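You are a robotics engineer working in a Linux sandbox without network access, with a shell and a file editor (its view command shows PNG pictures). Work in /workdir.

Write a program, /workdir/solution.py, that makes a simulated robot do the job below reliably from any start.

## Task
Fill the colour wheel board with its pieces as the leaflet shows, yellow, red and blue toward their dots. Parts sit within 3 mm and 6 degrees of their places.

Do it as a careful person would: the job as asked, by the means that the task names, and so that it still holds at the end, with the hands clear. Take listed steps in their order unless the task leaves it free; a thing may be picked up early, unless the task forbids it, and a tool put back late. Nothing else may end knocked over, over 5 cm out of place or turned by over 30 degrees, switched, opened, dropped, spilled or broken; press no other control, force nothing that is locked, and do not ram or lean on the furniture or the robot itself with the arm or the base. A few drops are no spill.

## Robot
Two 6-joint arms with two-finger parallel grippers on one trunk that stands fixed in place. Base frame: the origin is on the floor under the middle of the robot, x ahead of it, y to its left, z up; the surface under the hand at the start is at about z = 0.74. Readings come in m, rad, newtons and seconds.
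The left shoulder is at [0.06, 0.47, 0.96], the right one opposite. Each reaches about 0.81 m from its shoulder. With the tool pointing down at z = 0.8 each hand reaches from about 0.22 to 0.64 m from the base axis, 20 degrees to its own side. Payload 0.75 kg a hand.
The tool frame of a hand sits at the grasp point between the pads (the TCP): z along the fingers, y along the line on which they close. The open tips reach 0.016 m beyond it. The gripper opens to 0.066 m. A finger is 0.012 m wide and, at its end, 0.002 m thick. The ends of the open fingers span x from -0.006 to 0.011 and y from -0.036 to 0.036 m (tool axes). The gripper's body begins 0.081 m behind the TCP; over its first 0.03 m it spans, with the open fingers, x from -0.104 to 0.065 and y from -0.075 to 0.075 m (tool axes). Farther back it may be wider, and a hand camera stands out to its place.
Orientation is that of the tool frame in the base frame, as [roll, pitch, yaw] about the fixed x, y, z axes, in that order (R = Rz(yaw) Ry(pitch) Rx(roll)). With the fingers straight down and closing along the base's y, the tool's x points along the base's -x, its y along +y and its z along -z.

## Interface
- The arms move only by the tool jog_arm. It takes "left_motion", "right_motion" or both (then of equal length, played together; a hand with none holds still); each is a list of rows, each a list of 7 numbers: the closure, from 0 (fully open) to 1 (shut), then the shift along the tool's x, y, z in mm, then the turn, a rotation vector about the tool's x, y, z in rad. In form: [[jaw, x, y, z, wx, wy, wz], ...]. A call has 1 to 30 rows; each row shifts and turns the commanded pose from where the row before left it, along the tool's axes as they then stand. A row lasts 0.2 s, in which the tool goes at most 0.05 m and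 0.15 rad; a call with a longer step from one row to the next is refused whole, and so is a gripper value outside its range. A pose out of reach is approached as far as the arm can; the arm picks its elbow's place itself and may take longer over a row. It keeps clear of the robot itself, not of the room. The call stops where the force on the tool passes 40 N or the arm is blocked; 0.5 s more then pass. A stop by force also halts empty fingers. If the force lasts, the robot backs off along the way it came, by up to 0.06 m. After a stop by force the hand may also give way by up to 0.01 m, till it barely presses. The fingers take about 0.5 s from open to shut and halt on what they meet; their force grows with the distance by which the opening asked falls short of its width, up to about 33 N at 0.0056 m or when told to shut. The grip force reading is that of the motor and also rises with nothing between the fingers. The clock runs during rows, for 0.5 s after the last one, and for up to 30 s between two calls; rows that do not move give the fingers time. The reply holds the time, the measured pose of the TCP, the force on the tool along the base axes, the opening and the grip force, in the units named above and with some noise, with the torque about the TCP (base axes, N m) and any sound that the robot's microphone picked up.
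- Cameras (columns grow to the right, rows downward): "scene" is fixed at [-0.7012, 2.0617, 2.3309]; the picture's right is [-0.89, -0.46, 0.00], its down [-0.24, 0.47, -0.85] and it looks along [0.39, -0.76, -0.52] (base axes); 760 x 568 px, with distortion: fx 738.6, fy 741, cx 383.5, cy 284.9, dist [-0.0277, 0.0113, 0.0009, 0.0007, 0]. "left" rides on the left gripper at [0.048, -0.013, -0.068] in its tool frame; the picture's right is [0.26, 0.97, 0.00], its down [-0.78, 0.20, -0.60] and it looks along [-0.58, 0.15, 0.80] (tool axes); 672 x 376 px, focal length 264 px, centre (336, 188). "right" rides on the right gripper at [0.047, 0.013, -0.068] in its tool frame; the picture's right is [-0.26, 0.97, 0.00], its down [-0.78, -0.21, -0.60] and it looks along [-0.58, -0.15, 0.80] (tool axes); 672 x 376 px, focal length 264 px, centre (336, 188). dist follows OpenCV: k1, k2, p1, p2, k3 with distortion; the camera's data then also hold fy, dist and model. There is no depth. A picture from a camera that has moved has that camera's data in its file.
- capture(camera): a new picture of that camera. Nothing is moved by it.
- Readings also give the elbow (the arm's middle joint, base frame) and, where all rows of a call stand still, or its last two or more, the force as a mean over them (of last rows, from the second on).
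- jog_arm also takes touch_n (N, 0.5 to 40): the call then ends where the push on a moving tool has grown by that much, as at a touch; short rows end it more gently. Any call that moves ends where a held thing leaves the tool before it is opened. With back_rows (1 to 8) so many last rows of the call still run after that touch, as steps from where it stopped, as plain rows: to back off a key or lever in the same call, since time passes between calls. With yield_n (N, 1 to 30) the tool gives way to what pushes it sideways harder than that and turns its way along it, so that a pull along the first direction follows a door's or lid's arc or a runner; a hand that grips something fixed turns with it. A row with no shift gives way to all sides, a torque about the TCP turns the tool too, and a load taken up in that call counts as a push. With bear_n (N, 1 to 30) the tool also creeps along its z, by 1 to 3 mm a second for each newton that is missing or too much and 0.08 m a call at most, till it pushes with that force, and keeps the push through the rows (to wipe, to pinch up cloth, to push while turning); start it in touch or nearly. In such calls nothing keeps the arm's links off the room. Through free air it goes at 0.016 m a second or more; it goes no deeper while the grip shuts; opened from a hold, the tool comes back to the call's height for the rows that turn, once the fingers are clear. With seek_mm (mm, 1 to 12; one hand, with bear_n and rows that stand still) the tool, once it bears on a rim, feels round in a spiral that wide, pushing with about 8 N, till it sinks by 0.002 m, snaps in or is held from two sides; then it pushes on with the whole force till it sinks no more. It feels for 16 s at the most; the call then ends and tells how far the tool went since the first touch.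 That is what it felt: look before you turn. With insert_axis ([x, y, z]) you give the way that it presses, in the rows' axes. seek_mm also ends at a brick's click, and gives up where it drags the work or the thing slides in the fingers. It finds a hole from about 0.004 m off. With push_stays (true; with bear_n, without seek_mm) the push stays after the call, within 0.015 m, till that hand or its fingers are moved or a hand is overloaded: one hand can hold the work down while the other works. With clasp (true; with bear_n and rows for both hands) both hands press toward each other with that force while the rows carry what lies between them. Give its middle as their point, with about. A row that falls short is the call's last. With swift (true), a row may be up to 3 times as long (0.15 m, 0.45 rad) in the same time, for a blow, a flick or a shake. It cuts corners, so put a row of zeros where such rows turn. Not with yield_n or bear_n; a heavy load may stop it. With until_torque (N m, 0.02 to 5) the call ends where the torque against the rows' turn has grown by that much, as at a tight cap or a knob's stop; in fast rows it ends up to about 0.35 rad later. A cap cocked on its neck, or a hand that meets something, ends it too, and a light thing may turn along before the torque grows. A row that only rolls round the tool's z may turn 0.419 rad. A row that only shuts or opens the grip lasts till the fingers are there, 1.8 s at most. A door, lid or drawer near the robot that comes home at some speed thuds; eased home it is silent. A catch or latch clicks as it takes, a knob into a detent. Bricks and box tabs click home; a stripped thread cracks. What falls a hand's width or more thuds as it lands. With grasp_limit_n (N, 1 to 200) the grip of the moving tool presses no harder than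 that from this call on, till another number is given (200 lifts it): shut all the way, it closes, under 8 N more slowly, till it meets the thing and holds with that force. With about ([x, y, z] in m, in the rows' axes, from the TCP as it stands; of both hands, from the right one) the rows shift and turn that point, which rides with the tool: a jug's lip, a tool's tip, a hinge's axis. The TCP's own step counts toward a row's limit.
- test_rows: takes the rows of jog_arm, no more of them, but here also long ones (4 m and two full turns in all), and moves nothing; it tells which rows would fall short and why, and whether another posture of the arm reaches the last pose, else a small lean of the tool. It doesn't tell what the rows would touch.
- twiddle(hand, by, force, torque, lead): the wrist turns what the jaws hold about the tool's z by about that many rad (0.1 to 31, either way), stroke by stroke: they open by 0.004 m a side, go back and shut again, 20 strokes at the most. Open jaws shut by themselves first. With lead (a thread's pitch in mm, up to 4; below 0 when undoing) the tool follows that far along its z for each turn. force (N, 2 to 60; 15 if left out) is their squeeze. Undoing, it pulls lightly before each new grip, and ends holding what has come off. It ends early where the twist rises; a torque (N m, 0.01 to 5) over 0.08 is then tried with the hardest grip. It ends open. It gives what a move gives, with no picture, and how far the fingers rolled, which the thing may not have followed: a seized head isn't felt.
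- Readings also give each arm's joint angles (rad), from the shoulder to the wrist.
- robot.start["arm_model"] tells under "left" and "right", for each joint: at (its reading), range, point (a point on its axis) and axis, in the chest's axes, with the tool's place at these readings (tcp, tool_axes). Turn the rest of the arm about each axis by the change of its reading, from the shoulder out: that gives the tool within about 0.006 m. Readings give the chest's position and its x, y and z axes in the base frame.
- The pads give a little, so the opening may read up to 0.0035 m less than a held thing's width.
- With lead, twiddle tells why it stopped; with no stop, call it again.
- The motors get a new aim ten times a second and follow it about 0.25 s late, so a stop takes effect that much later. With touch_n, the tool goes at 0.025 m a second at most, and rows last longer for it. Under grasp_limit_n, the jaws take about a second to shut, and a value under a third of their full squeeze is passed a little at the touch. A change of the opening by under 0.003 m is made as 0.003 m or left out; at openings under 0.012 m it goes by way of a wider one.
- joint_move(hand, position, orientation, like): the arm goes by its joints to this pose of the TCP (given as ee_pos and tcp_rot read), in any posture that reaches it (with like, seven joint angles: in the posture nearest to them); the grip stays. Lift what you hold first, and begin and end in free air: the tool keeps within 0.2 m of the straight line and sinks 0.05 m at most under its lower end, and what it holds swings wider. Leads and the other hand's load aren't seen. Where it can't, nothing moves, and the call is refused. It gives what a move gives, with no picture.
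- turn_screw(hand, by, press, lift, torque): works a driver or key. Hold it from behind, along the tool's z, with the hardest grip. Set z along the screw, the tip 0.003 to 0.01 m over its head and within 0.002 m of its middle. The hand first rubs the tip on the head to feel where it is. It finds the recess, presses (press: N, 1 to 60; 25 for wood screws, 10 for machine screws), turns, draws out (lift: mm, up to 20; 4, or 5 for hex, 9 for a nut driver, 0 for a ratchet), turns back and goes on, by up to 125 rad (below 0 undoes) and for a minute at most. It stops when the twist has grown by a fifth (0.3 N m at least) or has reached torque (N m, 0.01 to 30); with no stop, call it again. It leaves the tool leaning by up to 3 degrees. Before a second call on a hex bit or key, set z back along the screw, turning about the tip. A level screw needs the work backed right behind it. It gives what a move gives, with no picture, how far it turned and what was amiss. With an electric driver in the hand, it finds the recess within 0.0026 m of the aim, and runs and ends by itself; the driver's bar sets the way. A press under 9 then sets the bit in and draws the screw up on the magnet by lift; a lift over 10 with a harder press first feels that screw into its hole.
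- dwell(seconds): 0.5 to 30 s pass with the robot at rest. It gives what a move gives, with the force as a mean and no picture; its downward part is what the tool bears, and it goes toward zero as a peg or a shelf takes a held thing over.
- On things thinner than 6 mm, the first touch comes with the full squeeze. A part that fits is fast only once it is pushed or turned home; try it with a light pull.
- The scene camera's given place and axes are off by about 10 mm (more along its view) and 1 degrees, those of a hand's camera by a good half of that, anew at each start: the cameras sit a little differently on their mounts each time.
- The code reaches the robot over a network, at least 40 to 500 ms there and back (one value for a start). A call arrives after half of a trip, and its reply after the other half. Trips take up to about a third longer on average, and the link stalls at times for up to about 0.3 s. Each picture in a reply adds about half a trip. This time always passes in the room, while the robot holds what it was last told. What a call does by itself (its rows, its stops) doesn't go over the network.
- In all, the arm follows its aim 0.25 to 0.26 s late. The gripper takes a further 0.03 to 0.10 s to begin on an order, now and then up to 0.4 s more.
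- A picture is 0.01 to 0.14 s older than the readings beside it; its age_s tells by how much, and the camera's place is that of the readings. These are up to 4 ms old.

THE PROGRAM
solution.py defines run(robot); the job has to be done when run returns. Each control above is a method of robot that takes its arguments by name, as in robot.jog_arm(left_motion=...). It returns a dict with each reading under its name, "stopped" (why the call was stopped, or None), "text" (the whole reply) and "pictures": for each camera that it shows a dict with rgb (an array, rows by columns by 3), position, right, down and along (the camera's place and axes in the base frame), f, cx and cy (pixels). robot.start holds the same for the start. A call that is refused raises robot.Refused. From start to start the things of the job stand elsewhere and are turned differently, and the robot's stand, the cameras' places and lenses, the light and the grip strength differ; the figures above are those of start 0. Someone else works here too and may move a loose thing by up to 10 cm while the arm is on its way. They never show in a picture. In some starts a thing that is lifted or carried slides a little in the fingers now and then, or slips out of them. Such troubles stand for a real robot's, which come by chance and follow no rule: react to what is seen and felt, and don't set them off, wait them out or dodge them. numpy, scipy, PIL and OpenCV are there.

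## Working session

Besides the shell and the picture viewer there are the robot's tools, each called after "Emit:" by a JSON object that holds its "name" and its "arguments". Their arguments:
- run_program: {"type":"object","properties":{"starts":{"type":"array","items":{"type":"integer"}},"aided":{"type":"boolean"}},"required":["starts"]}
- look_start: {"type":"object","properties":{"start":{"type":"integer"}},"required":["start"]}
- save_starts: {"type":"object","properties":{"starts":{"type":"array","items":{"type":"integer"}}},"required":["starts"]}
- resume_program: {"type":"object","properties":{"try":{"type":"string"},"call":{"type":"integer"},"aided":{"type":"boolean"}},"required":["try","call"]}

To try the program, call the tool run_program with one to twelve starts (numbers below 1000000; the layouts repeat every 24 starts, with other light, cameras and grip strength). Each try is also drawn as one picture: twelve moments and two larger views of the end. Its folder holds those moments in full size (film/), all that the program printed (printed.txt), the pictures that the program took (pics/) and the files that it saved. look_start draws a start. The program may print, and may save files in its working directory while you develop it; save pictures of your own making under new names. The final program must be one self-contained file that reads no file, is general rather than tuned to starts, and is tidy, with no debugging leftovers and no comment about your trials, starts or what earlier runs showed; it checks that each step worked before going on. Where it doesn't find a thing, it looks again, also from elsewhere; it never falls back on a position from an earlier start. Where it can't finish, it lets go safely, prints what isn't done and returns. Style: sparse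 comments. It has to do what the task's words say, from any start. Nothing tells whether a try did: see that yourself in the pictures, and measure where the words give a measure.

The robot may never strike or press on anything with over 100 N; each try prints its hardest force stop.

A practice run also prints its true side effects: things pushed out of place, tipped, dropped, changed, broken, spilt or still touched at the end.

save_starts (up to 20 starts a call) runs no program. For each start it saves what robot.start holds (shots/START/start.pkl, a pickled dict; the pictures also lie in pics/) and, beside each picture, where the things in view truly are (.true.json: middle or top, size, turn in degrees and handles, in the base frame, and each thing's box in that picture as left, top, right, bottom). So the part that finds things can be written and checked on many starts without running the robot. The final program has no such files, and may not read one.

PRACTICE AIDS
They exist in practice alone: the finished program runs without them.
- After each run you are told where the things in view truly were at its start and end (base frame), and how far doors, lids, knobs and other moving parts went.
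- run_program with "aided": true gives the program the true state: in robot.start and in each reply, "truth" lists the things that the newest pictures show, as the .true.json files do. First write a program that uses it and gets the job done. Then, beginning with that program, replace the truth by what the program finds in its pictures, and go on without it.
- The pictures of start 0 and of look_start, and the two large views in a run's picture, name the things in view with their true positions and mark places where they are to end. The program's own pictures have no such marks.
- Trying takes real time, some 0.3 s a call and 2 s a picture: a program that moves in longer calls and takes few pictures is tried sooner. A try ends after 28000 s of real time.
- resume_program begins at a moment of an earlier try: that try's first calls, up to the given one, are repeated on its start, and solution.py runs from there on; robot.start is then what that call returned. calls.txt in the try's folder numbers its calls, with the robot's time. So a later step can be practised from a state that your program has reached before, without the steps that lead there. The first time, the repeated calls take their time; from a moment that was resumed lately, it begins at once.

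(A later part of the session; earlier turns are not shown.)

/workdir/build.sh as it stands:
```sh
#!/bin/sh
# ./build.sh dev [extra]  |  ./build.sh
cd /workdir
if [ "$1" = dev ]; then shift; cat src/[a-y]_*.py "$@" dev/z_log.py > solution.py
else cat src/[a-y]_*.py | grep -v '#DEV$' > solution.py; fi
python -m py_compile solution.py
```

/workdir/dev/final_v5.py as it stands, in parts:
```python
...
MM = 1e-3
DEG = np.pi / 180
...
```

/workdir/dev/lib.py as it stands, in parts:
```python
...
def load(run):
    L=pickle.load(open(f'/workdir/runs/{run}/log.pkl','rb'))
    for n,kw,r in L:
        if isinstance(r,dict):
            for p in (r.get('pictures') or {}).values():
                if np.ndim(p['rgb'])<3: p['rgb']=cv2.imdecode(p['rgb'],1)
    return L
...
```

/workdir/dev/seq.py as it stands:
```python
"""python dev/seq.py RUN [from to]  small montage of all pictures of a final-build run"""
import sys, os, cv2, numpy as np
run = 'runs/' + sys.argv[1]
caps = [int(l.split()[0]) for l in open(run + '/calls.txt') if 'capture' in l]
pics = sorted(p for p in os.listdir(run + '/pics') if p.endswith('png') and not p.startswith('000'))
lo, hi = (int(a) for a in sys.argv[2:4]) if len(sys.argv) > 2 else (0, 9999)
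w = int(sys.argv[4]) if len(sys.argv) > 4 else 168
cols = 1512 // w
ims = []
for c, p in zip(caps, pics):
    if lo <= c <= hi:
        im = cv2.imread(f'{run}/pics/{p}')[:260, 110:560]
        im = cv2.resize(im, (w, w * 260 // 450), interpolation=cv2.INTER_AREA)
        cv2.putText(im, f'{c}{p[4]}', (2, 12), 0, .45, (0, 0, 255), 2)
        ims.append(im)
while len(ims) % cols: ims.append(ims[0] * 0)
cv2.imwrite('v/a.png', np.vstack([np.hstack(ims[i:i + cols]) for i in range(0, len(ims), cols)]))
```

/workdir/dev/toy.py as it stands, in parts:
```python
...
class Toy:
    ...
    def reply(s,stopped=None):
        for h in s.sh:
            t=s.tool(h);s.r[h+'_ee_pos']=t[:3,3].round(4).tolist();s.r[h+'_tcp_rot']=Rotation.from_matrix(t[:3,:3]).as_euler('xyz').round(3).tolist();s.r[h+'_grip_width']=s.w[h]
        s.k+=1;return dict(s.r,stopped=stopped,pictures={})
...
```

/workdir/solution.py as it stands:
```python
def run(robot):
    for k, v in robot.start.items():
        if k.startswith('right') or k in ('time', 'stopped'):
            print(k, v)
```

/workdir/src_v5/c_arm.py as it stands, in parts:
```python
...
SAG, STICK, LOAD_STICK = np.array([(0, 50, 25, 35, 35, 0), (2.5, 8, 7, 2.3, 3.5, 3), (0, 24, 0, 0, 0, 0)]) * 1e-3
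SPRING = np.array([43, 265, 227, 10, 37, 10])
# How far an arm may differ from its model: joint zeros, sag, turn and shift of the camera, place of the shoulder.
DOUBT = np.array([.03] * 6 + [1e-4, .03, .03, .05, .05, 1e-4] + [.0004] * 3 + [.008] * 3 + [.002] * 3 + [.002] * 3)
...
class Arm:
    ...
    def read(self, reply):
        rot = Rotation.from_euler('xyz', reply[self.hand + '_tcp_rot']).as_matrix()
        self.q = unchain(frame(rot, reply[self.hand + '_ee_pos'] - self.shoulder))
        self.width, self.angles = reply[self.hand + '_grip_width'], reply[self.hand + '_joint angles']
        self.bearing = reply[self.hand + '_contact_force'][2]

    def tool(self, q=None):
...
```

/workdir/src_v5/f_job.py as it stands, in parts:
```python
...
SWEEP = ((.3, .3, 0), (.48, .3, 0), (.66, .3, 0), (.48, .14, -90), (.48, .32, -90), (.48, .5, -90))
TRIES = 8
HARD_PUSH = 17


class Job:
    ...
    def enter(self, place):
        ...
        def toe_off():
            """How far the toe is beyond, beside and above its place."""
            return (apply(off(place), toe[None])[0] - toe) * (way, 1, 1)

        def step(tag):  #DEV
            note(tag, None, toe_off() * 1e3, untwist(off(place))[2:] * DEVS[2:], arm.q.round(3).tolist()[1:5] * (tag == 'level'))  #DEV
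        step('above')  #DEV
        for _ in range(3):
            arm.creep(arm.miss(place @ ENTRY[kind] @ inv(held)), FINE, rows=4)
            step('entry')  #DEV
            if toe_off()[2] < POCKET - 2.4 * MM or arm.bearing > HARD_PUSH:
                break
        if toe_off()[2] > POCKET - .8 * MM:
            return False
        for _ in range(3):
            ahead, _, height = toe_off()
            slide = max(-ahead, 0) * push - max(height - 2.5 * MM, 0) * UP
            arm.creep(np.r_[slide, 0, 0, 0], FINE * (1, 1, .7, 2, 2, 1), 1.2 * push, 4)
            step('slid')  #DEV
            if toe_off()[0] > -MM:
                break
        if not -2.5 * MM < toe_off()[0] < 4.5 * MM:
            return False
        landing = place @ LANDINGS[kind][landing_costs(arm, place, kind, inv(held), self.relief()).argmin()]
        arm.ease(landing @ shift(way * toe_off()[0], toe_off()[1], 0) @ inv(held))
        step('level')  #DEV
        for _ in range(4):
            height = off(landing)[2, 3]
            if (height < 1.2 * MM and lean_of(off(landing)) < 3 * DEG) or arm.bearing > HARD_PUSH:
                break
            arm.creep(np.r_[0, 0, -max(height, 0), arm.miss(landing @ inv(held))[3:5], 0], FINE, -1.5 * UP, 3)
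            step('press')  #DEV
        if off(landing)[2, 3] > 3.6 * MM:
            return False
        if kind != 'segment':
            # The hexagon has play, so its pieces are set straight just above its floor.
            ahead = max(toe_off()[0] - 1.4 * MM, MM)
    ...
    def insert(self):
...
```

Emit:
{"name": "resume_program", "arguments": {"try": "021_start1444", "call": 385, "aided": true}}

```text
start 1444: the program ran to its end; ended at 793 s after 0 calls; force stops 0; side effects: wheel segment violet is still touched; picture: runs/022_start1444/film.png
truly, at the start (base frame, m): yellow segment middle [0.445, 0.428, 0.752], turned 4.0 degrees; amber segment middle [0.369, 0.461, 0.753], turned -174.0 degrees; orange segment middle [0.355, 0.103, 0.752], turned 143.0 degrees; vermilion segment middle [0.319, -0.249, 0.753], turned -22.0 degrees; red segment middle [0.376, -0.159, 0.752], turned 62.0 degrees; magenta segment middle [0.479, -0.164, 0.753], turned 17.0 degrees; violet segment middle [0.339, -0.341, 0.752], turned 138.0 degrees; indigo segment middle [0.423, 0.345, 0.753], turned 154.0 degrees; blue segment middle [0.349, -0.072, 0.752], turned 153.0 degrees; turquoise segment middle [0.368, 0.258, 0.753], turned -45.0 degrees; green segment middle [0.565, -0.09, 0.752], turned 149.0 degrees; lime segment middle [0.518, 0.466, 0.753], turned 112.0 degrees; yellow kite middle [0.58, 0.357, 0.752], turned 93.0 degrees; red kite middle [0.611, 0.49, 0.752], turned 141.0 degrees; blue kite middle [0.497, 0.246, 0.752], turned 102.0 degrees; orange triangle middle [0.488, -0.24, 0.752], turned 174.0 degrees
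truly, at the end (base frame, m): yellow segment middle [0.588, 0.05, 0.768], turned -90.0 degrees; amber segment middle [0.369, 0.461, 0.753], turned -174.0 degrees; orange segment middle [0.355, 0.103, 0.752], turned 143.0 degrees; vermilion segment middle [0.319, -0.249, 0.753], turned -22.0 degrees; red segment middle [0.448, -0.031, 0.768], turned 150.0 degrees; magenta segment middle [0.479, -0.164, 0.753], turned 17.0 degrees; violet segment middle [0.403, 0.052, 0.774], turned 87.0 degrees; indigo segment middle [0.423, 0.345, 0.753], turned 154.0 degrees; blue segment middle [0.448, 0.13, 0.768], turned 30.0 degrees; turquoise segment middle [0.368, 0.258, 0.753], turned -45.0 degrees; green segment middle [0.541, 0.131, 0.768], turned -30.0 degrees; lime segment middle [0.518, 0.466, 0.753], turned 112.0 degrees; yellow kite middle [0.532, 0.049, 0.768], turned -90.0 degrees; red kite middle [0.476, 0.018, 0.768], turned 150.0 degrees; blue kite middle [0.477, 0.081, 0.768], turned 30.0 degrees; orange triangle middle [0.522, 0.003, 0.768], turned -150.0 degrees
stopped None
time 793.0
right_ee_pos [0.4022, 0.0522, 0.7894]
right_tcp_rot [3.03, 0.203, -2.131]
right_contact_force [-27.1, -21.4, 10.6]
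right_wrist_torque [0.34, 0.31, -0.07]
right_grip_width 0.0117
right_grasp_force 32.8
right_joint angles [0.951, 1.079, 0.0, 0.712, 0.134, 1.159, -0.113]
right_elbow [0.2301, -0.2321, 1.0492]
right joints allow a turn about the tool's z of [3.142, -2.793]
```

```bash
cd /workdir && cp dev/final_v5.py solution.py && md5sum solution.py && cat > dev/forces.py <<'EOF'
import pickle, sys, glob, numpy as np, collections
np.set_printoptions(suppress=True, linewidth=200, precision=1)
S = collections.defaultdict(list)
for run in sys.argv[1:]:
    try: log = pickle.load(open(run + '/log.pkl', 'rb'))
    except Exception: continue
    notes = [l.split(None, 2) for l in open(run + '/notes.txt') if l[0].isdigit()]
    tags = {int(n[0]): n for n in notes if len(n) > 1 and n[1] in ('above', 'entry', 'slid', 'level', 'press', 'rest', 'down')}
    for k, (name, kw, r) in enumerate(log):
        if name != 'jog_arm' or isinstance(r, str): continue
        hand = 'left' if 'left_motion' in kw else 'right'
        f = np.array(r[hand + '_contact_force'])
        tag = tags[k][1] if k in tags else 'other'
        S[tag].append((np.linalg.norm(f), f[2], np.linalg.norm(f[:2])))
        if np.linalg.norm(f) > 24: print(run[5:], k, tag, f, tags[k][2].strip() if k in tags else '')
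    del log
for t, v in S.items():
    v = np.array(v); print(t, len(v), 'norm', np.percentile(v[:, 0], [50, 90, 99, 100]), 'z', np.percentile(v[:, 1], [50, 90, 99, 100]), 'xy', np.percentile(v[:, 2], [50, 90, 99, 100]))
EOF
OMP_NUM_THREADS=1 python dev/forces.py runs/017_* runs/018_* runs/019_* | tail -70
```

```text
9004b7a7f4a95919d03f97faa7c501fa  solution.py
019_start64 143 level [-19.8 -15.    2.4] [ 0.9 -0.1  0.6] [ 0.5 -0.1 -0.2 -0. ] [1.089, 0.751, 0.026, 0.907]
019_start64 538 level [-16.5  19.    3.8] [0.6 0.  1.5] [ 1.4 -0.4  0.5  0. ] [1.052, 0.795, 0.2, 1.019]
019_start65 27 other [20.  15.7  1.7] 
019_start65 139 level [-19.4 -17.    3.2] [0.3 2.1 2.4] [ 2.5  0.3  0.3 -0. ] [1.074, 0.782, 0.183, 0.855]
019_start65 226 slid [-20.6  12.4   2.2] [0.2 1.4 0.9] [7.6 1.1 9.6 0. ] []
019_start65 365 level [ 1.2 23.7 -4. ] [ 2.  -0.8  2.5] [2.4 0.1 0.2 0.1] [0.964, 0.982, -0.166, 0.771]
019_start65 366 press [ 2.4 24.5 -2. ] [ 2.1 -0.9  2.6] [ 2.4 -0.8  0.8  0.2] []
019_start65 368 press [ 2.2 24.3 -1.5] [ 2.1 -0.7  1.5] [ 1.3 -1.2  0.9  0.1] []
019_start65 586 level [-12.2  16.1  13.3] [ 1.9 -2.5  6.8] [ 6.7  0.   0.4 -0.2] [1.003, 0.858, 0.249, 1.002]
019_start65 587 press [-10.5  13.4  18.5] [ 1.4 -2.7  6.3] [ 6.2 -0.2  0.3  0. ] []
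019_start65 588 press [-10.2  13.4  24.7] [ 1.  -2.7  6.3] [ 6.2 -0.3  0.5  0. ] []
019_start67 6 other [-18.4  15.2  -2.6] 
019_start67 23 other [-12.4 -20.6  -4.7] 
019_start67 27 other [20.7 13.7  2. ] 
019_start67 115 other [-19.3 -17.1   0. ] 
019_start67 122 level [-22.4 -15.9   1.5] [ 1.2 -0.9  0.4] [ 0.4  0.  -0.  -0.1] [1.111, 0.692, 0.138, 0.976]
019_start67 127 other [16.5 17.2 -4. ] 
019_start67 147 level [-17.9  16.5   1.1] [ 2.  -0.9  2.8] [ 2.5  0.1 -0.4  0.1] [1.022, 0.806, 0.017, 1.333]
019_start67 183 level [ 17.6 -15.9  -3.9] [ 2.  -1.4  2. ] [ 2.1  0.2  0.1 -0.2] [0.921, 1.035, 0.124, 0.901]
019_start67 293 other [-16.5 -21.4  -1.2] 
019_start67 390 level [22.9 -9.3 -4.1] [0.5 1.1 0.4] [ 0.5 -0.  -0.3 -0.3] [0.927, 1.013, 0.022, 1.043]
019_start67 413 level [10.  23.8 -6.4] [ 1.9 -2.   2.2] [ 2.1 -0.4  0.2  0.1] [0.98, 0.92, -0.045, 0.974]
019_start67 414 press [10.9 23.4 -2.8] [ 2.  -2.   2.3] [ 2.1 -0.6  0.7 -0. ] []
019_start67 415 press [11.  24.6 -3.5] [ 1.8 -1.9  1.7] [ 1.5 -0.7  0.7 -0. ] []
019_start67 416 press [10.3 22.9 -1.3] [ 1.6 -1.7  1.6] [ 1.4 -0.8  0.7 -0.1] []
019_start67 440 level [-18.7  17.1   6.2] [-2.8 -0.5  5. ] [ 5.2 -0.  -0.6  0.3] [1.078, 0.834, -0.313, 0.637]
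019_start67 443 press [-20.5  19.6  17.9] [-3.4  0.7  0.3] [ 0.3  0.4  0.  -0.3] []
019_start67 462 other [18.8 18.2 -3.1] 
019_start67 589 slid [-16.7 -17.5   1.8] [-1.6  0.2  0.8] [  3.8   1.2 -10.2  -0.1] []
019_start68 98 other [20.2 13.8 -2.7] 
019_start68 197 other [-13.9  22.5  -0.5] 
019_start68 201 above [-11.7  21.8   2.6] [-3.8  0.1  7.9] [15.4 -0.  10.7  0.1] []
019_start68 206 level [ 20.4 -15.4  -5.5] [ 2.6 -0.7  1.2] [ 1.2  0.1 -0.  -0.1] [0.973, 0.943, 0.187, 0.957]
019_start68 217 other [-23.3   7.5   2.4] 
019_start68 243 slid [-18.5  15.3   4.4] [ 0.9  3.3 -0.9] [ 6.3  0.7 10.3  0. ] []
019_start68 250 other [-17.5  17.3   0. ] 
019_start68 278 other [-7.5 22.7  3. ] 
019_start68 286 other [ 17.9 -17.3  -1.1] 
019_start68 318 other [-15.2 -19.3  -1.1] 
019_start68 398 other [-12.7 -21.1   0. ] 
019_start68 485 level [-15.1  19.1   2.8] [ 0.2 -0.5  3. ] [ 3.1 -0.1 -0.2 -0.2] [0.998, 0.9, -0.111, 0.963]
019_start68 650 level [-14.5 -25.9   6.3] [ 1.7 -0.2  1.9] [ 1.8  0.2  0.3 -0.1] [1.02, 0.848, -0.046, 0.994]
019_start68 651 press [-13.1 -26.4   7.5] [ 1.5 -0.2  1.4] [ 1.3 -0.   0.4 -0.1] []
019_start68 652 press [ -8.6 -23.2  10.3] [ 1.3 -0.2  0.9] [ 0.7 -0.1  0.5 -0.2] []
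019_start69 23 other [-14.7  18.8  -4.3] 
019_start69 71 level [-21.5  14.6   2.5] [1.5 0.4 1.1] [ 0.9  0.1 -0.5  0. ] [1.065, 0.798, 0.051, 0.837]
019_start69 160 other [ 16.  -17.7  -4.1] 
019_start69 210 other [-20.5  18.8  -0.1] 
019_start69 221 level [ 16.1 -18.3  -7.6] [ 2.3 -0.8  2.8] [ 2.7 -0.6 -0.1  0.2] [1.055, 0.914, 0.127, 0.472]
019_start69 266 slid [-17.9  18.2   4.1] [-0.4  0.9  1.6] [ 4.   0.5 -8.5  0.2] []
019_start69 338 other [-19.7  16.1  -0.7] 
019_start69 345 level [ 22.2 -10.5  -5. ] [ 0.4 -1.1  2.3] [ 2.2  0.1  0.1 -0. ] [1.044, 0.822, -0.002, 0.858]
019_start69 445 level [-8.1 24.   7.3] [-0.1 -3.1  2.9] [ 3.1  0.  -0.5 -0.7] [1.121, 0.742, -0.019, 0.645]
019_start69 448 press [22.   0.9 13.7] [-0.7 -4.6  1.7] [ 1.8 -0.4 -0.3 -0.2] []
019_start69 449 press [-2.9 20.7 15.3] [-0.4 -4.8  1.6] [ 1.7 -0.1 -0.2 -0.2] []
019_start69 473 other [-19.6  15.4  -0.5] 
019_start69 501 slid [-21.6  18.7   4.8] [-0.1 -0.1  1.4] [ 3.9 -0.1 -8.5 -0.1] []
019_start69 624 other [ 19.1 -17.5  -1.6] 
019_start71 578 other [-16.   18.9   0.2] 
019_start71 588 other [ 18.6 -20.3  -2.3] 
019_start71 708 level [-13.8 -21.8   6.7] [ 2.8 -1.5  2.1] [ 1.9 -0.2  0.5 -0.1] [0.973, 0.91, 0.043, 1.272]
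019_start71 711 press [ -9.6 -19.4  11.4] [ 2.2 -1.6  1.1] [ 0.9 -0.2  0.6 -0.2] []
other 5436 norm [ 8.9 19.4 24.7 29.2] z [ 1.5  4.4  6.3 12.7] xy [ 8.2 19.2 24.6 28.2]
down 66 norm [ 8.  13.2 19.6 19.7] z [ 6.8  8.9 11.3 12.3] xy [ 3.6 10.3 18.  18.8]
above 290 norm [ 6.2 18.9 22.9 26.1] z [2.9 4.  5.  7.1] xy [ 5.6 18.8 22.9 26. ]
entry 448 norm [ 8.5 18.5 24.9 30.6] z [ 3.6  5.5  8.6 17.1] xy [ 7.3 18.2 24.2 27.8]
slid 318 norm [10.2 20.6 28.1 30.1] z [4.  6.2 8.9 9.5] xy [ 9.3 20.  27.6 29.8]
level 287 norm [20.5 24.9 29.3 33.1] z [-1.8  4.7  7.4 13.3] xy [20.2 24.5 29.1 32.4]
press 427 norm [15.5 22.7 27.3 33.5] z [ 3.7  9.3 15.3 24.7] xy [14.3 21.7 26.7 29.5]
rest 95 norm [ 9.8 17.1 22.  23.4] z [-0.5  1.8  2.7  4.8] xy [ 9.6 16.9 21.9 23.3]
```

```bash
cd /workdir && cat dev/sub.py && OMP_NUM_THREADS=1 python - <<'EOF'
import sys; sys.path.insert(0, 'dev')
def sub(f, a, b):
    s = open(f).read(); assert s.count(a) == 1, (f, a, s.count(a)); open(f, 'w').write(s.replace(a, b))
sub('src/c_arm.py', "SPRING = np.array([43, 265, 227, 10, 37, 10])\n",
    "SPRING = np.array([43, 265, 227, 10, 37, 10])\n"
    "# Force readings that are more than the joints' friction, in N.\n"
    "HARD_PUSH_DOWN, HARD_PUSH = 17, 32\n")
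sub('src/c_arm.py', "        self.bearing = reply[self.hand + '_contact_force'][2]\n",
    "        force = reply[self.hand + '_contact_force']\n"
    "        self.pressing = force[2] > HARD_PUSH_DOWN or norm(force) > HARD_PUSH\n")
sub('src/f_job.py', "TRIES = 8\nHARD_PUSH = 17\n", "TRIES = 8\n")
sub('src/f_job.py', "POCKET - 2.4 * MM or arm.bearing > HARD_PUSH:", "POCKET - 2.4 * MM or arm.pressing:")
sub('src/f_job.py', "3 * DEG) or arm.bearing > HARD_PUSH:", "3 * DEG) or arm.pressing:")
sub('src/f_job.py', "            step('slid')  #DEV\n            if toe_off()[0] > -MM:\n",
    "            step('slid')  #DEV\n            if arm.pressing:\n                return False\n            if toe_off()[0] > -MM:\n")
EOF
./build.sh && diff dev/final_v5.py solution.py; grep -n "arm.bearing\|self.bearing" solution.py; cp -r src src_v6; md5sum solution.py
```

```text
def sub(path, a, b):
    path='/workdir/src/'+path if '/' not in path else path
    s=open(path).read(); assert s.count(a)==1, (path, a, s.count(a)); open(path,'w').write(s.replace(a,b))
621a622,623
> # Force readings that are more than the joints' friction, in N.
> HARD_PUSH_DOWN, HARD_PUSH = 17, 32
697c699,700
<         self.bearing = reply[self.hand + '_contact_force'][2]
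---
>         force = reply[self.hand + '_contact_force']
>         self.pressing = force[2] > HARD_PUSH_DOWN or norm(force) > HARD_PUSH
1142d1144
< HARD_PUSH = 17
1488c1490
<             if toe_off()[2] < POCKET - 2.4 * MM or arm.bearing > HARD_PUSH:
---
>             if toe_off()[2] < POCKET - 2.4 * MM or arm.pressing:
1495a1498,1499
>             if arm.pressing:
>                 return False
1504c1508
<             if (height < 1.2 * MM and lean_of(off(landing)) < 3 * DEG) or arm.bearing > HARD_PUSH:
---
>             if (height < 1.2 * MM and lean_of(off(landing)) < 3 * DEG) or arm.pressing:
b6f2eac79ae13240eb1c93797e88a24d  solution.py
```

Emit:
{"name": "run_program", "arguments": {"starts": [2172,2293,2415,2536,2657,2779,2900,3023], "aided": false}}

```text
start 2172: the program ran to its end; ended at 1524 s after 872 calls; force stops 0; side effects: none; picture: runs/023_start2172/film.png
truly, at the start (base frame, m): yellow segment middle [0.696, 0.373, 0.752], turned -93.0 degrees; amber segment middle [0.35, 0.295, 0.753], turned -106.0 degrees; orange segment middle [0.421, 0.232, 0.752], turned -109.0 degrees; vermilion segment middle [0.449, -0.383, 0.753], turned -72.0 degrees; red segment middle [0.369, -0.301, 0.752], turned 88.0 degrees; magenta segment middle [0.353, -0.056, 0.753], turned -82.0 degrees; violet segment middle [0.481, -0.466, 0.752], turned -2.0 degrees; indigo segment middle [0.354, 0.494, 0.753], turned 98.0 degrees; blue segment middle [0.428, -0.108, 0.752], turned -2.0 degrees; turquoise segment middle [0.368, 0.398, 0.753], turned -92.0 degrees; green segment middle [0.679, -0.419, 0.752], turned 52.0 degrees; lime segment middle [0.439, 0.445, 0.753], turned -10.0 degrees; yellow kite middle [0.433, 0.322, 0.752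], turned 1.0 degrees; red kite middle [0.526, 0.404, 0.752], turned -103.0 degrees; blue kite middle [0.57, 0.252, 0.752], turned -139.0 degrees; orange triangle middle [0.531, -0.307, 0.752], turned 2.0 degrees
truly, at the end (base frame, m): yellow segment middle [0.588, 0.05, 0.768], turned -90.0 degrees; amber segment middle [0.575, 0.003, 0.769], turned -120.0 degrees; orange segment middle [0.541, -0.031, 0.768], turned -150.0 degrees; vermilion segment middle [0.495, -0.043, 0.769], turned -180.0 degrees; red segment middle [0.448, -0.031, 0.768], turned 149.0 degrees; magenta segment middle [0.414, 0.003, 0.769], turned 120.0 degrees; violet segment middle [0.402, 0.05, 0.768], turned 90.0 degrees; indigo segment middle [0.414, 0.097, 0.769], turned 60.0 degrees; blue segment middle [0.449, 0.131, 0.768], turned 30.0 degrees; turquoise segment middle [0.495, 0.143, 0.769], turned 0.0 degrees; green segment middle [0.541, 0.13, 0.768], turned -30.0 degrees; lime segment middle [0.576, 0.096, 0.769], turned -60.0 degrees; yellow kite middle [0.531, 0.049, 0.768], turned -90.0 degrees; red kite middle [0.476, 0.018, 0.768], turned 150.0 degrees; blue kite middle [0.477, 0.082, 0.768], turned 30.0 degrees; orange triangle middle [0.522, 0.003, 0.768], turned -150.0 degrees
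Green triangle: it is not where it was.
Green triangle: it is not where it was.
Green triangle: it does not lie as it should in its pocket.
Green triangle: it does not lie as it should in its pocket.
Green triangle: it does not lie as it should in its pocket.
Green triangle: it does not lie as it should in its pocket.
Green triangle: it does not lie as it should in its pocket.
Green triangle: the left arm was stopped in row 5 (left hand): the held thing left the tool; the commanded pose is now the measured one.
Orange triangle: it is not where it was.
Yellow kite: it is not where it was.
Orange segment: it is not where it was.
Lime segment: it is not where it was.
Amber segment: it is not where it was.
Amber segment: it does not lie as it should in its pocket.
All 18 pieces lie in their places.

start 2293: the program ran to its end; ended at 1116 s after 583 calls; force stops 0; side effects: none; picture: runs/023_start2293/film.png
truly, at the start (base frame, m): yellow segment middle [0.576, 0.4, 0.752], turned -1.0 degrees; amber segment middle [0.378, 0.195, 0.753], turned 144.0 degrees; orange segment middle [0.6, 0.189, 0.752], turned -106.0 degrees; vermilion segment middle [0.482, -0.251, 0.753], turned 157.0 degrees; red segment middle [0.338, -0.038, 0.752], turned -102.0 degrees; magenta segment middle [0.444, -0.321, 0.753], turned 171.0 degrees; violet segment middle [0.442, -0.386, 0.752], turned -149.0 degrees; indigo segment middle [0.424, 0.432, 0.753], turned -128.0 degrees; blue segment middle [0.534, -0.153, 0.752], turned 171.0 degrees; turquoise segment middle [0.357, 0.355, 0.753], turned -106.0 degrees; green segment middle [0.343, -0.315, 0.752], turned -65.0 degrees; lime segment middle [0.34, 0.094, 0.753], turned 98.0 degrees; yellow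 kite middle [0.487, 0.334, 0.752], turned 49.0 degrees; red kite middle [0.506, 0.485, 0.752], turned -171.0 degrees; blue kite middle [0.496, 0.22, 0.752], turned -127.0 degrees; orange triangle middle [0.425, -0.152, 0.752], turned -160.0 degrees
truly, at the end (base frame, m): yellow segment middle [0.588, 0.05, 0.768], turned -90.0 degrees; amber segment middle [0.576, 0.004, 0.769], turned -120.0 degrees; orange segment middle [0.542, -0.031, 0.768], turned -150.0 degrees; vermilion segment middle [0.495, -0.043, 0.769], turned 180.0 degrees; red segment middle [0.448, -0.03, 0.768], turned 150.0 degrees; indigo segment middle [0.415, 0.097, 0.769], turned 60.0 degrees; blue segment middle [0.449, 0.13, 0.768], turned 30.0 degrees; turquoise segment middle [0.495, 0.143, 0.769], turned 0.0 degrees; green segment middle [0.541, 0.13, 0.768], turned -30.0 degrees; lime segment middle [0.576, 0.096, 0.769], turned -60.0 degrees; yellow kite middle [0.532, 0.05, 0.768], turned -90.0 degrees; red kite middle [0.478, 0.019, 0.768], turned 150.0 degrees; blue kite middle [0.477, 0.082, 0.768], turned 30.0 degrees; orange triangle middle [0.522, 0.003, 0.768], turned -150.0 degrees; violet triangle middle [0.44, 0.05, 0.768], turned 90.0 degrees; green triangle middle [0.522, 0.097, 0.768], turned -30.0 degrees
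All 18 pieces lie in their places.

start 2415: the program ran to its end; ended at 935 s after 575 calls; force stops 0; side effects: none; picture: runs/023_start2415/film.png
truly, at the start (base frame, m): yellow segment middle [0.427, 0.387, 0.752], turned -127.0 degrees; amber segment middle [0.35, 0.313, 0.753], turned -57.0 degrees; orange segment middle [0.607, 0.227, 0.752], turned -89.0 degrees; vermilion segment middle [0.324, -0.044, 0.753], turned 76.0 degrees; red segment middle [0.383, -0.166, 0.752], turned 44.0 degrees; magenta segment middle [0.485, -0.103, 0.753], turned 42.0 degrees; violet segment middle [0.61, -0.093, 0.752], turned 96.0 degrees; indigo segment middle [0.469, 0.193, 0.753], turned 4.0 degrees; blue segment middle [0.356, -0.419, 0.752], turned -180.0 degrees; turquoise segment middle [0.427, 0.486, 0.753], turned -101.0 degrees; green segment middle [0.477, -0.207, 0.752], turned 59.0 degrees; lime segment middle [0.346, 0.494, 0.753], turned -22.0 degrees; yellow kite middle [0.634, 0.363, 0.752], turned -102.0 degrees; red kite middle [0.527, 0.433, 0.752], turned -108.0 degrees; blue kite middle [0.537, 0.331, 0.752], turned 167.0 degrees; orange triangle middle [0.708, -0.293, 0.752], turned 36.0 degrees
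truly, at the end (base frame, m): yellow segment middle [0.589, 0.049, 0.768], turned -90.0 degrees; amber segment middle [0.575, 0.003, 0.769], turned -120.0 degrees; orange segment middle [0.542, -0.031, 0.768], turned -150.0 degrees; vermilion segment middle [0.495, -0.043, 0.769], turned 180.0 degrees; red segment middle [0.448, -0.03, 0.768], turned 150.0 degrees; magenta segment middle [0.415, 0.003, 0.769], turned 120.0 degrees; violet segment middle [0.402, 0.05, 0.768], turned 90.0 degrees; indigo segment middle [0.414, 0.097, 0.769], turned 59.0 degrees; blue segment middle [0.448, 0.13, 0.768], turned 30.0 degrees; turquoise segment middle [0.495, 0.143, 0.769], turned 0.0 degrees; green segment middle [0.541, 0.13, 0.768], turned -30.0 degrees; lime segment middle [0.576, 0.097, 0.769], turned -60.0 degrees; yellow kite middle [0.532, 0.049, 0.768], turned -90.0 degrees; red kite middle [0.477, 0.018, 0.768], turned 150.0 degrees; blue kite middle [0.477, 0.082, 0.768], turned 30.0 degrees; orange triangle middle [0.523, 0.003, 0.768], turned -150.0 degrees
Turquoise segment: it does not sit in the fingers as it did.
All 18 pieces lie in their places.

start 2536: the program ran to its end; ended at 1093 s after 582 calls; force stops 0; side effects: none; picture: runs/023_start2536/film.png
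truly, at the start (base frame, m): yellow segment middle [0.589, 0.384, 0.752], turned -155.0 degrees; amber segment middle [0.344, 0.261, 0.753], turned -15.0 degrees; orange segment middle [0.362, 0.163, 0.752], turned 136.0 degrees; vermilion segment middle [0.463, -0.304, 0.753], turned -74.0 degrees; red segment middle [0.431, -0.41, 0.752], turned 30.0 degrees; magenta segment middle [0.364, -0.189, 0.753], turned -174.0 degrees; violet segment middle [0.646, -0.321, 0.752], turned 49.0 degrees; indigo segment middle [0.391, 0.494, 0.753], turned 112.0 degrees; blue segment middle [0.36, -0.302, 0.752], turned 88.0 degrees; turquoise segment middle [0.513, 0.49, 0.753], turned 2.0 degrees; green segment middle [0.572, -0.082, 0.752], turned 177.0 degrees; lime segment middle [0.438, 0.264, 0.753], turned -18.0 degrees; yellow kite middle [0.583, 0.245, 0.752], turned 7.0 degrees; red kite middle [0.391, 0.349, 0.752], turned -62.0 degrees; blue kite middle [0.339, 0.047, 0.752], turned -166.0 degrees; orange triangle middle [0.391, -0.068, 0.752], turned 8.0 degrees
truly, at the end (base frame, m): yellow segment middle [0.588, 0.049, 0.768], turned -90.0 degrees; amber segment middle [0.576, 0.003, 0.769], turned -120.0 degrees; orange segment middle [0.542, -0.03, 0.768], turned -150.0 degrees; vermilion segment middle [0.495, -0.043, 0.769], turned 180.0 degrees; red segment middle [0.448, -0.031, 0.768], turned 150.0 degrees; magenta segment middle [0.415, 0.003, 0.769], turned 120.0 degrees; violet segment middle [0.402, 0.05, 0.768], turned 90.0 degrees; indigo segment middle [0.415, 0.097, 0.769], turned 60.0 degrees; blue segment middle [0.448, 0.13, 0.768], turned 30.0 degrees; turquoise segment middle [0.495, 0.143, 0.769], turned 0.0 degrees; green segment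 middle [0.541, 0.131, 0.768], turned -30.0 degrees; lime segment middle [0.576, 0.097, 0.769], turned -60.0 degrees; yellow kite middle [0.532, 0.05, 0.768], turned -90.0 degrees; red kite middle [0.477, 0.019, 0.768], turned 150.0 degrees; blue kite middle [0.477, 0.081, 0.768], turned 31.0 degrees; orange triangle middle [0.522, 0.003, 0.768], turned -150.0 degrees
Green segment: it is not where it was.
Green segment: it does not lie as it did.
All 18 pieces lie in their places.

start 2657: the program ran to its end; ended at 951 s after 547 calls; force stops 0; side effects: none; picture: runs/023_start2657/film.png
truly, at the start (base frame, m): yellow segment middle [0.372, 0.272, 0.752], turned -62.0 degrees; amber segment middle [0.285, 0.294, 0.753], turned 47.0 degrees; orange segment middle [0.379, 0.461, 0.752], turned 155.0 degrees; vermilion segment middle [0.286, -0.13, 0.753], turned 94.0 degrees; red segment middle [0.558, -0.385, 0.752], turned 92.0 degrees; magenta segment middle [0.336, -0.016, 0.753], turned 16.0 degrees; violet segment middle [0.332, -0.285, 0.752], turned -178.0 degrees; indigo segment middle [0.283, 0.129, 0.753], turned -97.0 degrees; blue segment middle [0.36, -0.132, 0.752], turned 79.0 degrees; turquoise segment middle [0.299, 0.49, 0.753], turned -113.0 degrees; green segment middle [0.312, -0.368, 0.752], turned -55.0 degrees; lime segment middle [0.507, 0.398, 0.753], turned -170.0 degrees; yellow kite middle [0.41, 0.37, 0.752], turned -61.0 degrees; red kite middle [0.556, 0.489, 0.752], turned -153.0 degrees; blue kite middle [0.519, 0.275, 0.752], turned -125.0 degrees; orange triangle middle [0.458, -0.275, 0.752], turned -14.0 degrees
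truly, at the end (base frame, m): yellow segment middle [0.538, 0.1, 0.768], turned -90.0 degrees; amber segment middle [0.525, 0.053, 0.769], turned -120.0 degrees; orange segment middle [0.492, 0.02, 0.768], turned -150.0 degrees; vermilion segment middle [0.445, 0.007, 0.769], turned 180.0 degrees; red segment middle [0.399, 0.019, 0.768], turned 150.0 degrees; magenta segment middle [0.365, 0.053, 0.769], turned 120.0 degrees; violet segment middle [0.352, 0.1, 0.768], turned 90.0 degrees; indigo segment middle [0.364, 0.146, 0.769], turned 60.0 degrees; blue segment middle [0.398, 0.18, 0.768], turned 30.0 degrees; turquoise segment middle [0.445, 0.193, 0.769], turned 0.0 degrees; green segment middle [0.492, 0.18, 0.768], turned -30.0 degrees; lime segment middle [0.526, 0.146, 0.769], turned -60.0 degrees; yellow kite middle [0.482, 0.1, 0.768], turned -91.0 degrees; red kite middle [0.426, 0.068, 0.768], turned 150.0 degrees; blue kite middle [0.427, 0.13, 0.768], turned 30.0 degrees; orange triangle middle [0.472, 0.053, 0.768], turned -150.0 degrees
Violet segment: it is not where it was.
All 18 pieces lie in their places.

start 2779: the program ran to its end; ended at 980 s after 533 calls; force stops 0; side effects: none; picture: runs/023_start2779/film.png
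truly, at the start (base frame, m): yellow segment middle [0.596, 0.24, 0.752], turned 158.0 degrees; amber segment middle [0.347, 0.409, 0.753], turned 86.0 degrees; orange segment middle [0.401, 0.279, 0.752], turned -21.0 degrees; vermilion segment middle [0.353, -0.094, 0.753], turned 58.0 degrees; red segment middle [0.583, -0.244, 0.752], turned -96.0 degrees; magenta segment middle [0.466, -0.223, 0.753], turned -31.0 degrees; violet segment middle [0.442, -0.296, 0.752], turned -77.0 degrees; indigo segment middle [0.356, 0.15, 0.753], turned -46.0 degrees; blue segment middle [0.459, -0.122, 0.752], turned 165.0 degrees; turquoise segment middle [0.362, 0.49, 0.753], turned 90.0 degrees; green segment middle [0.388, -0.437, 0.752], turned 37.0 degrees; lime segment middle [0.607, 0.323, 0.753], turned -78.0 degrees; yellow kite middle [0.496, 0.239, 0.752], turned 148.0 degrees; red kite middle [0.51, 0.423, 0.752], turned -148.0 degrees; blue kite middle [0.335, 0.035, 0.752], turned 157.0 degrees; orange triangle middle [0.633, -0.385, 0.752], turned 166.0 degrees
truly, at the end (base frame, m): yellow segment middle [0.588, 0.05, 0.768], turned -90.0 degrees; amber segment middle [0.576, 0.003, 0.769], turned -120.0 degrees; orange segment middle [0.542, -0.03, 0.768], turned -150.0 degrees; vermilion segment middle [0.495, -0.043, 0.769], turned 180.0 degrees; red segment middle [0.448, -0.031, 0.768], turned 150.0 degrees; magenta segment middle [0.415, 0.003, 0.769], turned 120.0 degrees; violet segment middle [0.402, 0.05, 0.768], turned 90.0 degrees; indigo segment middle [0.415, 0.097, 0.769], turned 60.0 degrees; blue segment middle [0.448, 0.13, 0.768], turned 30.0 degrees; turquoise segment middle [0.495, 0.143, 0.769], turned 0.0 degrees; green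 segment middle [0.542, 0.13, 0.768], turned -31.0 degrees; lime segment middle [0.575, 0.097, 0.769], turned -60.0 degrees; yellow kite middle [0.531, 0.05, 0.768], turned -90.0 degrees; red kite middle [0.476, 0.018, 0.768], turned 150.0 degrees; blue kite middle [0.476, 0.081, 0.768], turned 31.0 degrees; orange triangle middle [0.522, 0.003, 0.768], turned -150.0 degrees
All 18 pieces lie in their places.

start 2900: the program ran to its end; ended at 1136 s after 584 calls; force stops 1, the hardest at 41 N; side effects: none; picture: runs/023_start2900/film.png
truly, at the start (base frame, m): yellow segment middle [0.494, 0.322, 0.752], turned 114.0 degrees; amber segment middle [0.314, 0.209, 0.753], turned 99.0 degrees; orange segment middle [0.416, 0.15, 0.752], turned -58.0 degrees; vermilion segment middle [0.372, -0.394, 0.753], turned -36.0 degrees; red segment middle [0.551, -0.157, 0.752], turned -104.0 degrees; magenta segment middle [0.374, -0.257, 0.753], turned 69.0 degrees; violet segment middle [0.29, -0.453, 0.752], turned -13.0 degrees; indigo segment middle [0.314, 0.343, 0.753], turned -139.0 degrees; blue segment middle [0.309, -0.091, 0.752], turned 162.0 degrees; turquoise segment middle [0.408, 0.248, 0.753], turned -164.0 degrees; green segment middle [0.457, -0.34, 0.752], turned 87.0 degrees; lime segment middle [0.303, 0.13, 0.753], turned 73.0 degrees; yellow kite middle [0.625, 0.287, 0.752], turned 72.0 degrees; red kite middle [0.41, 0.43, 0.752], turned -105.0 degrees; blue kite middle [0.524, 0.18, 0.752], turned -25.0 degrees; orange triangle middle [0.471, -0.441, 0.752], turned -49.0 degrees
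truly, at the end (base frame, m): yellow segment middle [0.538, 0.0, 0.768], turned -90.0 degrees; amber segment middle [0.526, -0.046, 0.769], turned -120.0 degrees; orange segment middle [0.491, -0.081, 0.768], turned -150.0 degrees; vermilion segment middle [0.445, -0.093, 0.769], turned -180.0 degrees; red segment middle [0.399, -0.081, 0.768], turned 150.0 degrees; magenta segment middle [0.365, -0.047, 0.769], turned 120.0 degrees; violet segment middle [0.352, 0.0, 0.768], turned 89.0 degrees; indigo segment middle [0.365, 0.047, 0.769], turned 60.0 degrees; blue segment middle [0.398, 0.08, 0.768], turned 30.0 degrees; turquoise segment middle [0.445, 0.093, 0.769], turned 0.0 degrees; green segment middle [0.492, 0.08, 0.768], turned -30.0 degrees; lime segment middle [0.526, 0.046, 0.769], turned -60.0 degrees; yellow kite middle [0.482, 0.0, 0.768], turned -90.0 degrees; red kite middle [0.427, -0.031, 0.768], turned 150.0 degrees; blue kite middle [0.427, 0.032, 0.768], turned 29.0 degrees; orange triangle middle [0.472, -0.047, 0.768], turned -150.0 degrees
Yellow kite: the fingers missed the knob.
Blue segment: the hand is not where it should be.
Blue segment: it is not where it was.
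Blue segment: the left arm was stopped in row 11 (left hand): the force on the tool passed its limit at 41 N (the readings are from after the stop) (hand on the other arm); the commanded pose is now the measured one.
Red segment: it is not where it was.
Red segment: the right arm was stopped in row 4 (right hand): the arm was blocked (arm near the robot's body); the commanded pose is now the measured one.
Green segment: it is not where it was.
All 18 pieces lie in their places.

start 3023: the program ran to its end; ended at 1054 s after 557 calls; force stops 0; side effects: none; picture: runs/023_start3023/film.png
truly, at the start (base frame, m): yellow segment middle [0.361, 0.023, 0.752], turned -38.0 degrees; amber segment middle [0.36, 0.098, 0.753], turned 98.0 degrees; orange segment middle [0.304, 0.324, 0.752], turned 85.0 degrees; vermilion segment middle [0.526, -0.373, 0.753], turned 171.0 degrees; red segment middle [0.288, -0.214, 0.752], turned 101.0 degrees; magenta segment middle [0.395, -0.373, 0.753], turned 83.0 degrees; violet segment middle [0.333, -0.557, 0.752], turned -174.0 degrees; indigo segment middle [0.699, 0.196, 0.753], turned 34.0 degrees; blue segment middle [0.287, -0.297, 0.752], turned -177.0 degrees; turquoise segment middle [0.41, 0.196, 0.753], turned -5.0 degrees; green segment middle [0.383, -0.24, 0.752], turned -161.0 degrees; lime segment middle [0.302, 0.249, 0.753], turned 130.0 degrees; yellow kite middle [0.5, 0.172, 0.752], turned 50.0 degrees; red kite middle [0.493, 0.304, 0.752], turned 3.0 degrees; blue kite middle [0.291, -0.084, 0.752], turned -65.0 degrees; orange triangle middle [0.519, -0.505, 0.752], turned 123.0 degrees
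truly, at the end (base frame, m): yellow segment middle [0.538, -0.1, 0.768], turned -90.0 degrees; amber segment middle [0.526, -0.146, 0.769], turned -120.0 degrees; orange segment middle [0.491, -0.181, 0.768], turned -150.0 degrees; vermilion segment middle [0.445, -0.193, 0.769], turned -180.0 degrees; violet segment middle [0.352, -0.1, 0.768], turned 90.0 degrees; indigo segment middle [0.365, -0.053, 0.769], turned 60.0 degrees; blue segment middle [0.399, -0.019, 0.768], turned 30.0 degrees; turquoise segment middle [0.445, -0.007, 0.769], turned 0.0 degrees; green segment middle [0.491, -0.02, 0.768], turned -30.0 degrees; lime segment middle [0.525, -0.053, 0.769], turned -60.0 degrees; yellow kite middle [0.482, -0.1, 0.768], turned -90.0 degrees; blue kite middle [0.427, -0.068, 0.768], turned 30.0 degrees; violet triangle middle [0.391, -0.1, 0.768], turned 90.0 degrees; green triangle middle [0.472, -0.053, 0.768], turned -30.0 degrees; stretched canvas middle [0.385, 0.57, 0.747], turned 0.0 degrees; back batten middle [0.39, 0.455, 0.744], turned -90.0 degrees
All 18 pieces lie in their places.
```

```bash
cd /workdir && grep -n joint_move runs/023_start2900/calls.txt runs/023_start2172/calls.txt; OMP_NUM_THREADS=1 python dev/seq.py 023_start2900 150 330 168; ls runs/023_start2900/film
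```

```text
runs/023_start2900/calls.txt:1:1 0.9 s joint_move
runs/023_start2900/calls.txt:2:2 1.8 s joint_move
runs/023_start2900/calls.txt:229:229 444.6 s joint_move
runs/023_start2900/calls.txt:263:263 521.6 s joint_move
runs/023_start2172/calls.txt:1:1 0.9 s joint_move
runs/023_start2172/calls.txt:2:2 1.8 s joint_move
runs/023_start2172/calls.txt:281:281 496.7 s joint_move
00_0s.png
01_36s.png
02_107s.png
03_136s.png
04_193s.png
05_273s.png
06_376s.png
07_523s.png
08_717s.png
09_844s.png
10_988s.png
11_1136s.png
```

View /workdir/v/a.png

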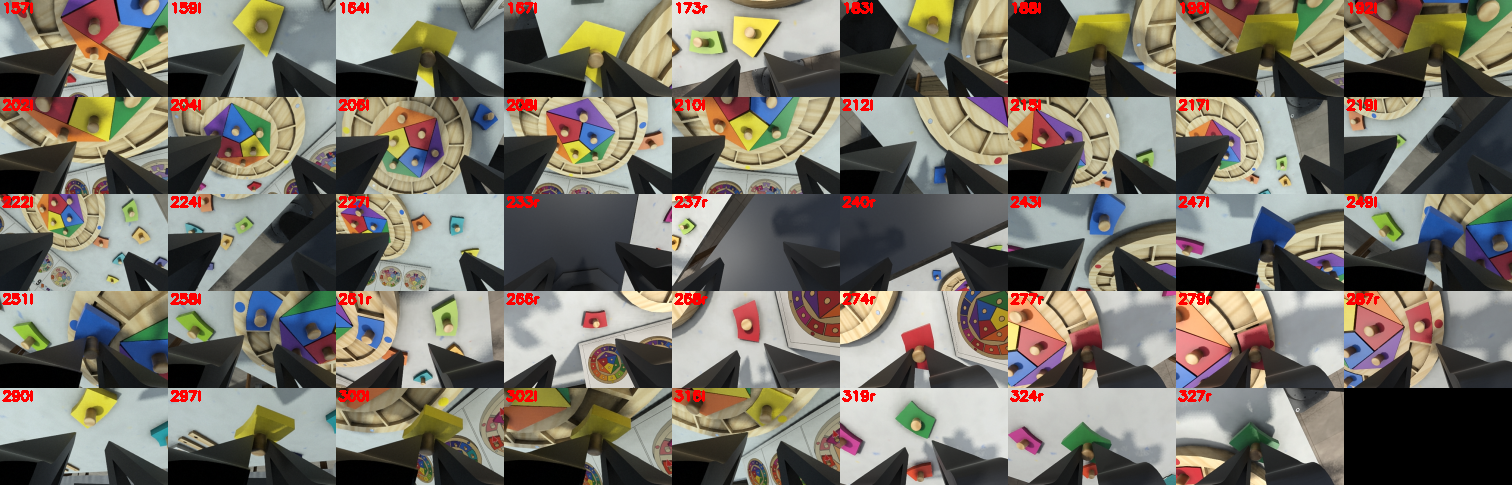

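View /workdir/runs/023_start2900/film.png

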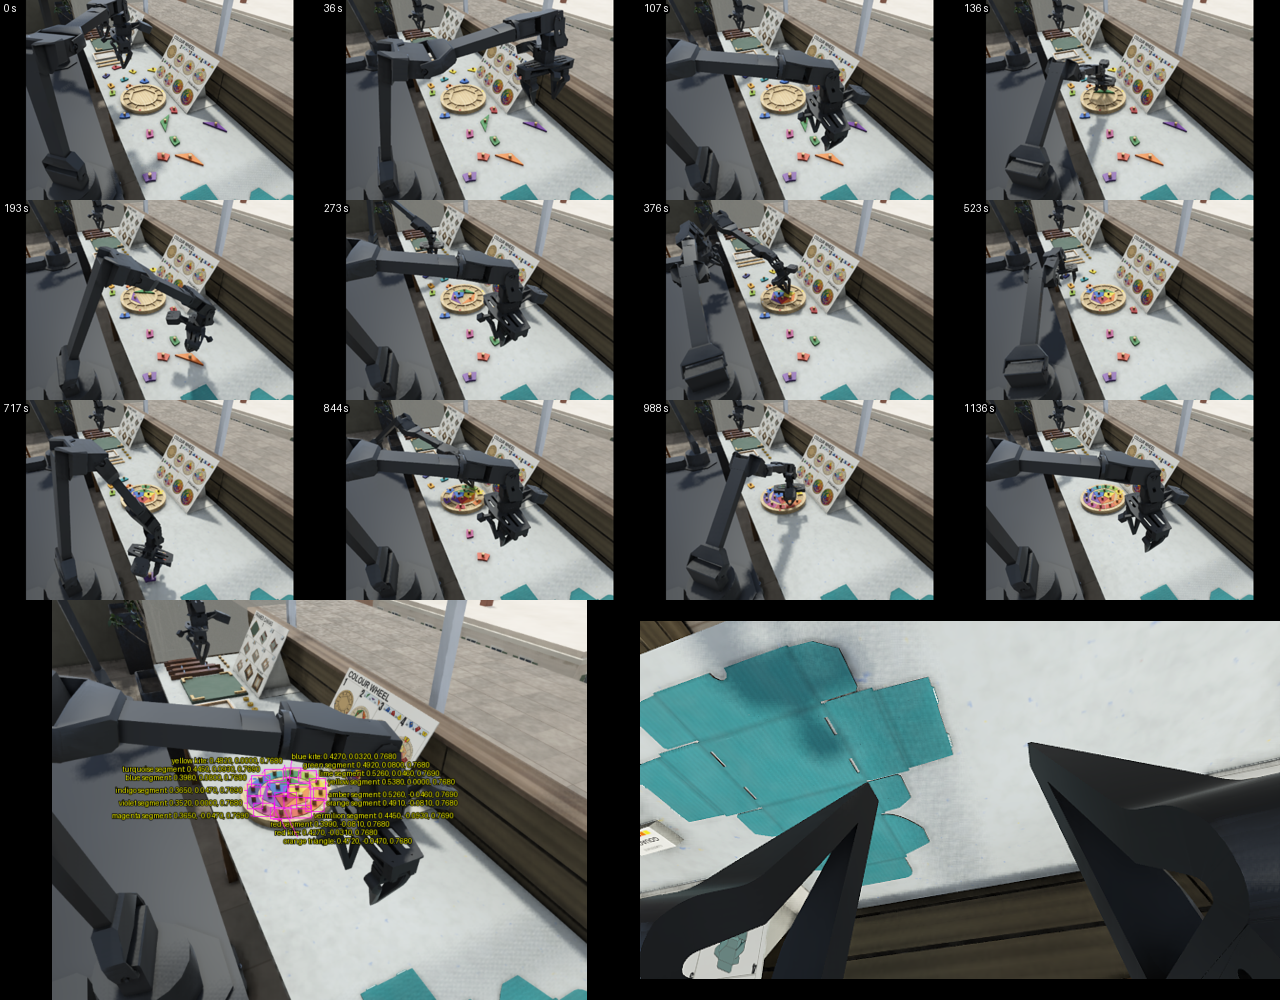

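```bash
cd /workdir && sed -n 165,184p runs/023_start2900/calls.txt | tr '\n' ';'; ./build.sh dev
```

```text
165 316.4 s jog_arm;166 320.9 s jog_arm;167 321.1 s capture;168 323.0 s jog_arm;169 324.2 s jog_arm;170 325.1 s jog_arm;171 330.3 s jog_arm;172 336.7 s jog_arm;173 336.9 s capture;174 338.3 s jog_arm;175 339.2 s jog_arm;176 340.2 s jog_arm;177 341.1 s jog_arm;178 342.3 s jog_arm;179 343.4 s jog_arm;180 345.9 s jog_arm;181 347.2 s jog_arm;182 352.1 s jog_arm;183 352.3 s capture;184 354.7 s jog_arm;
```

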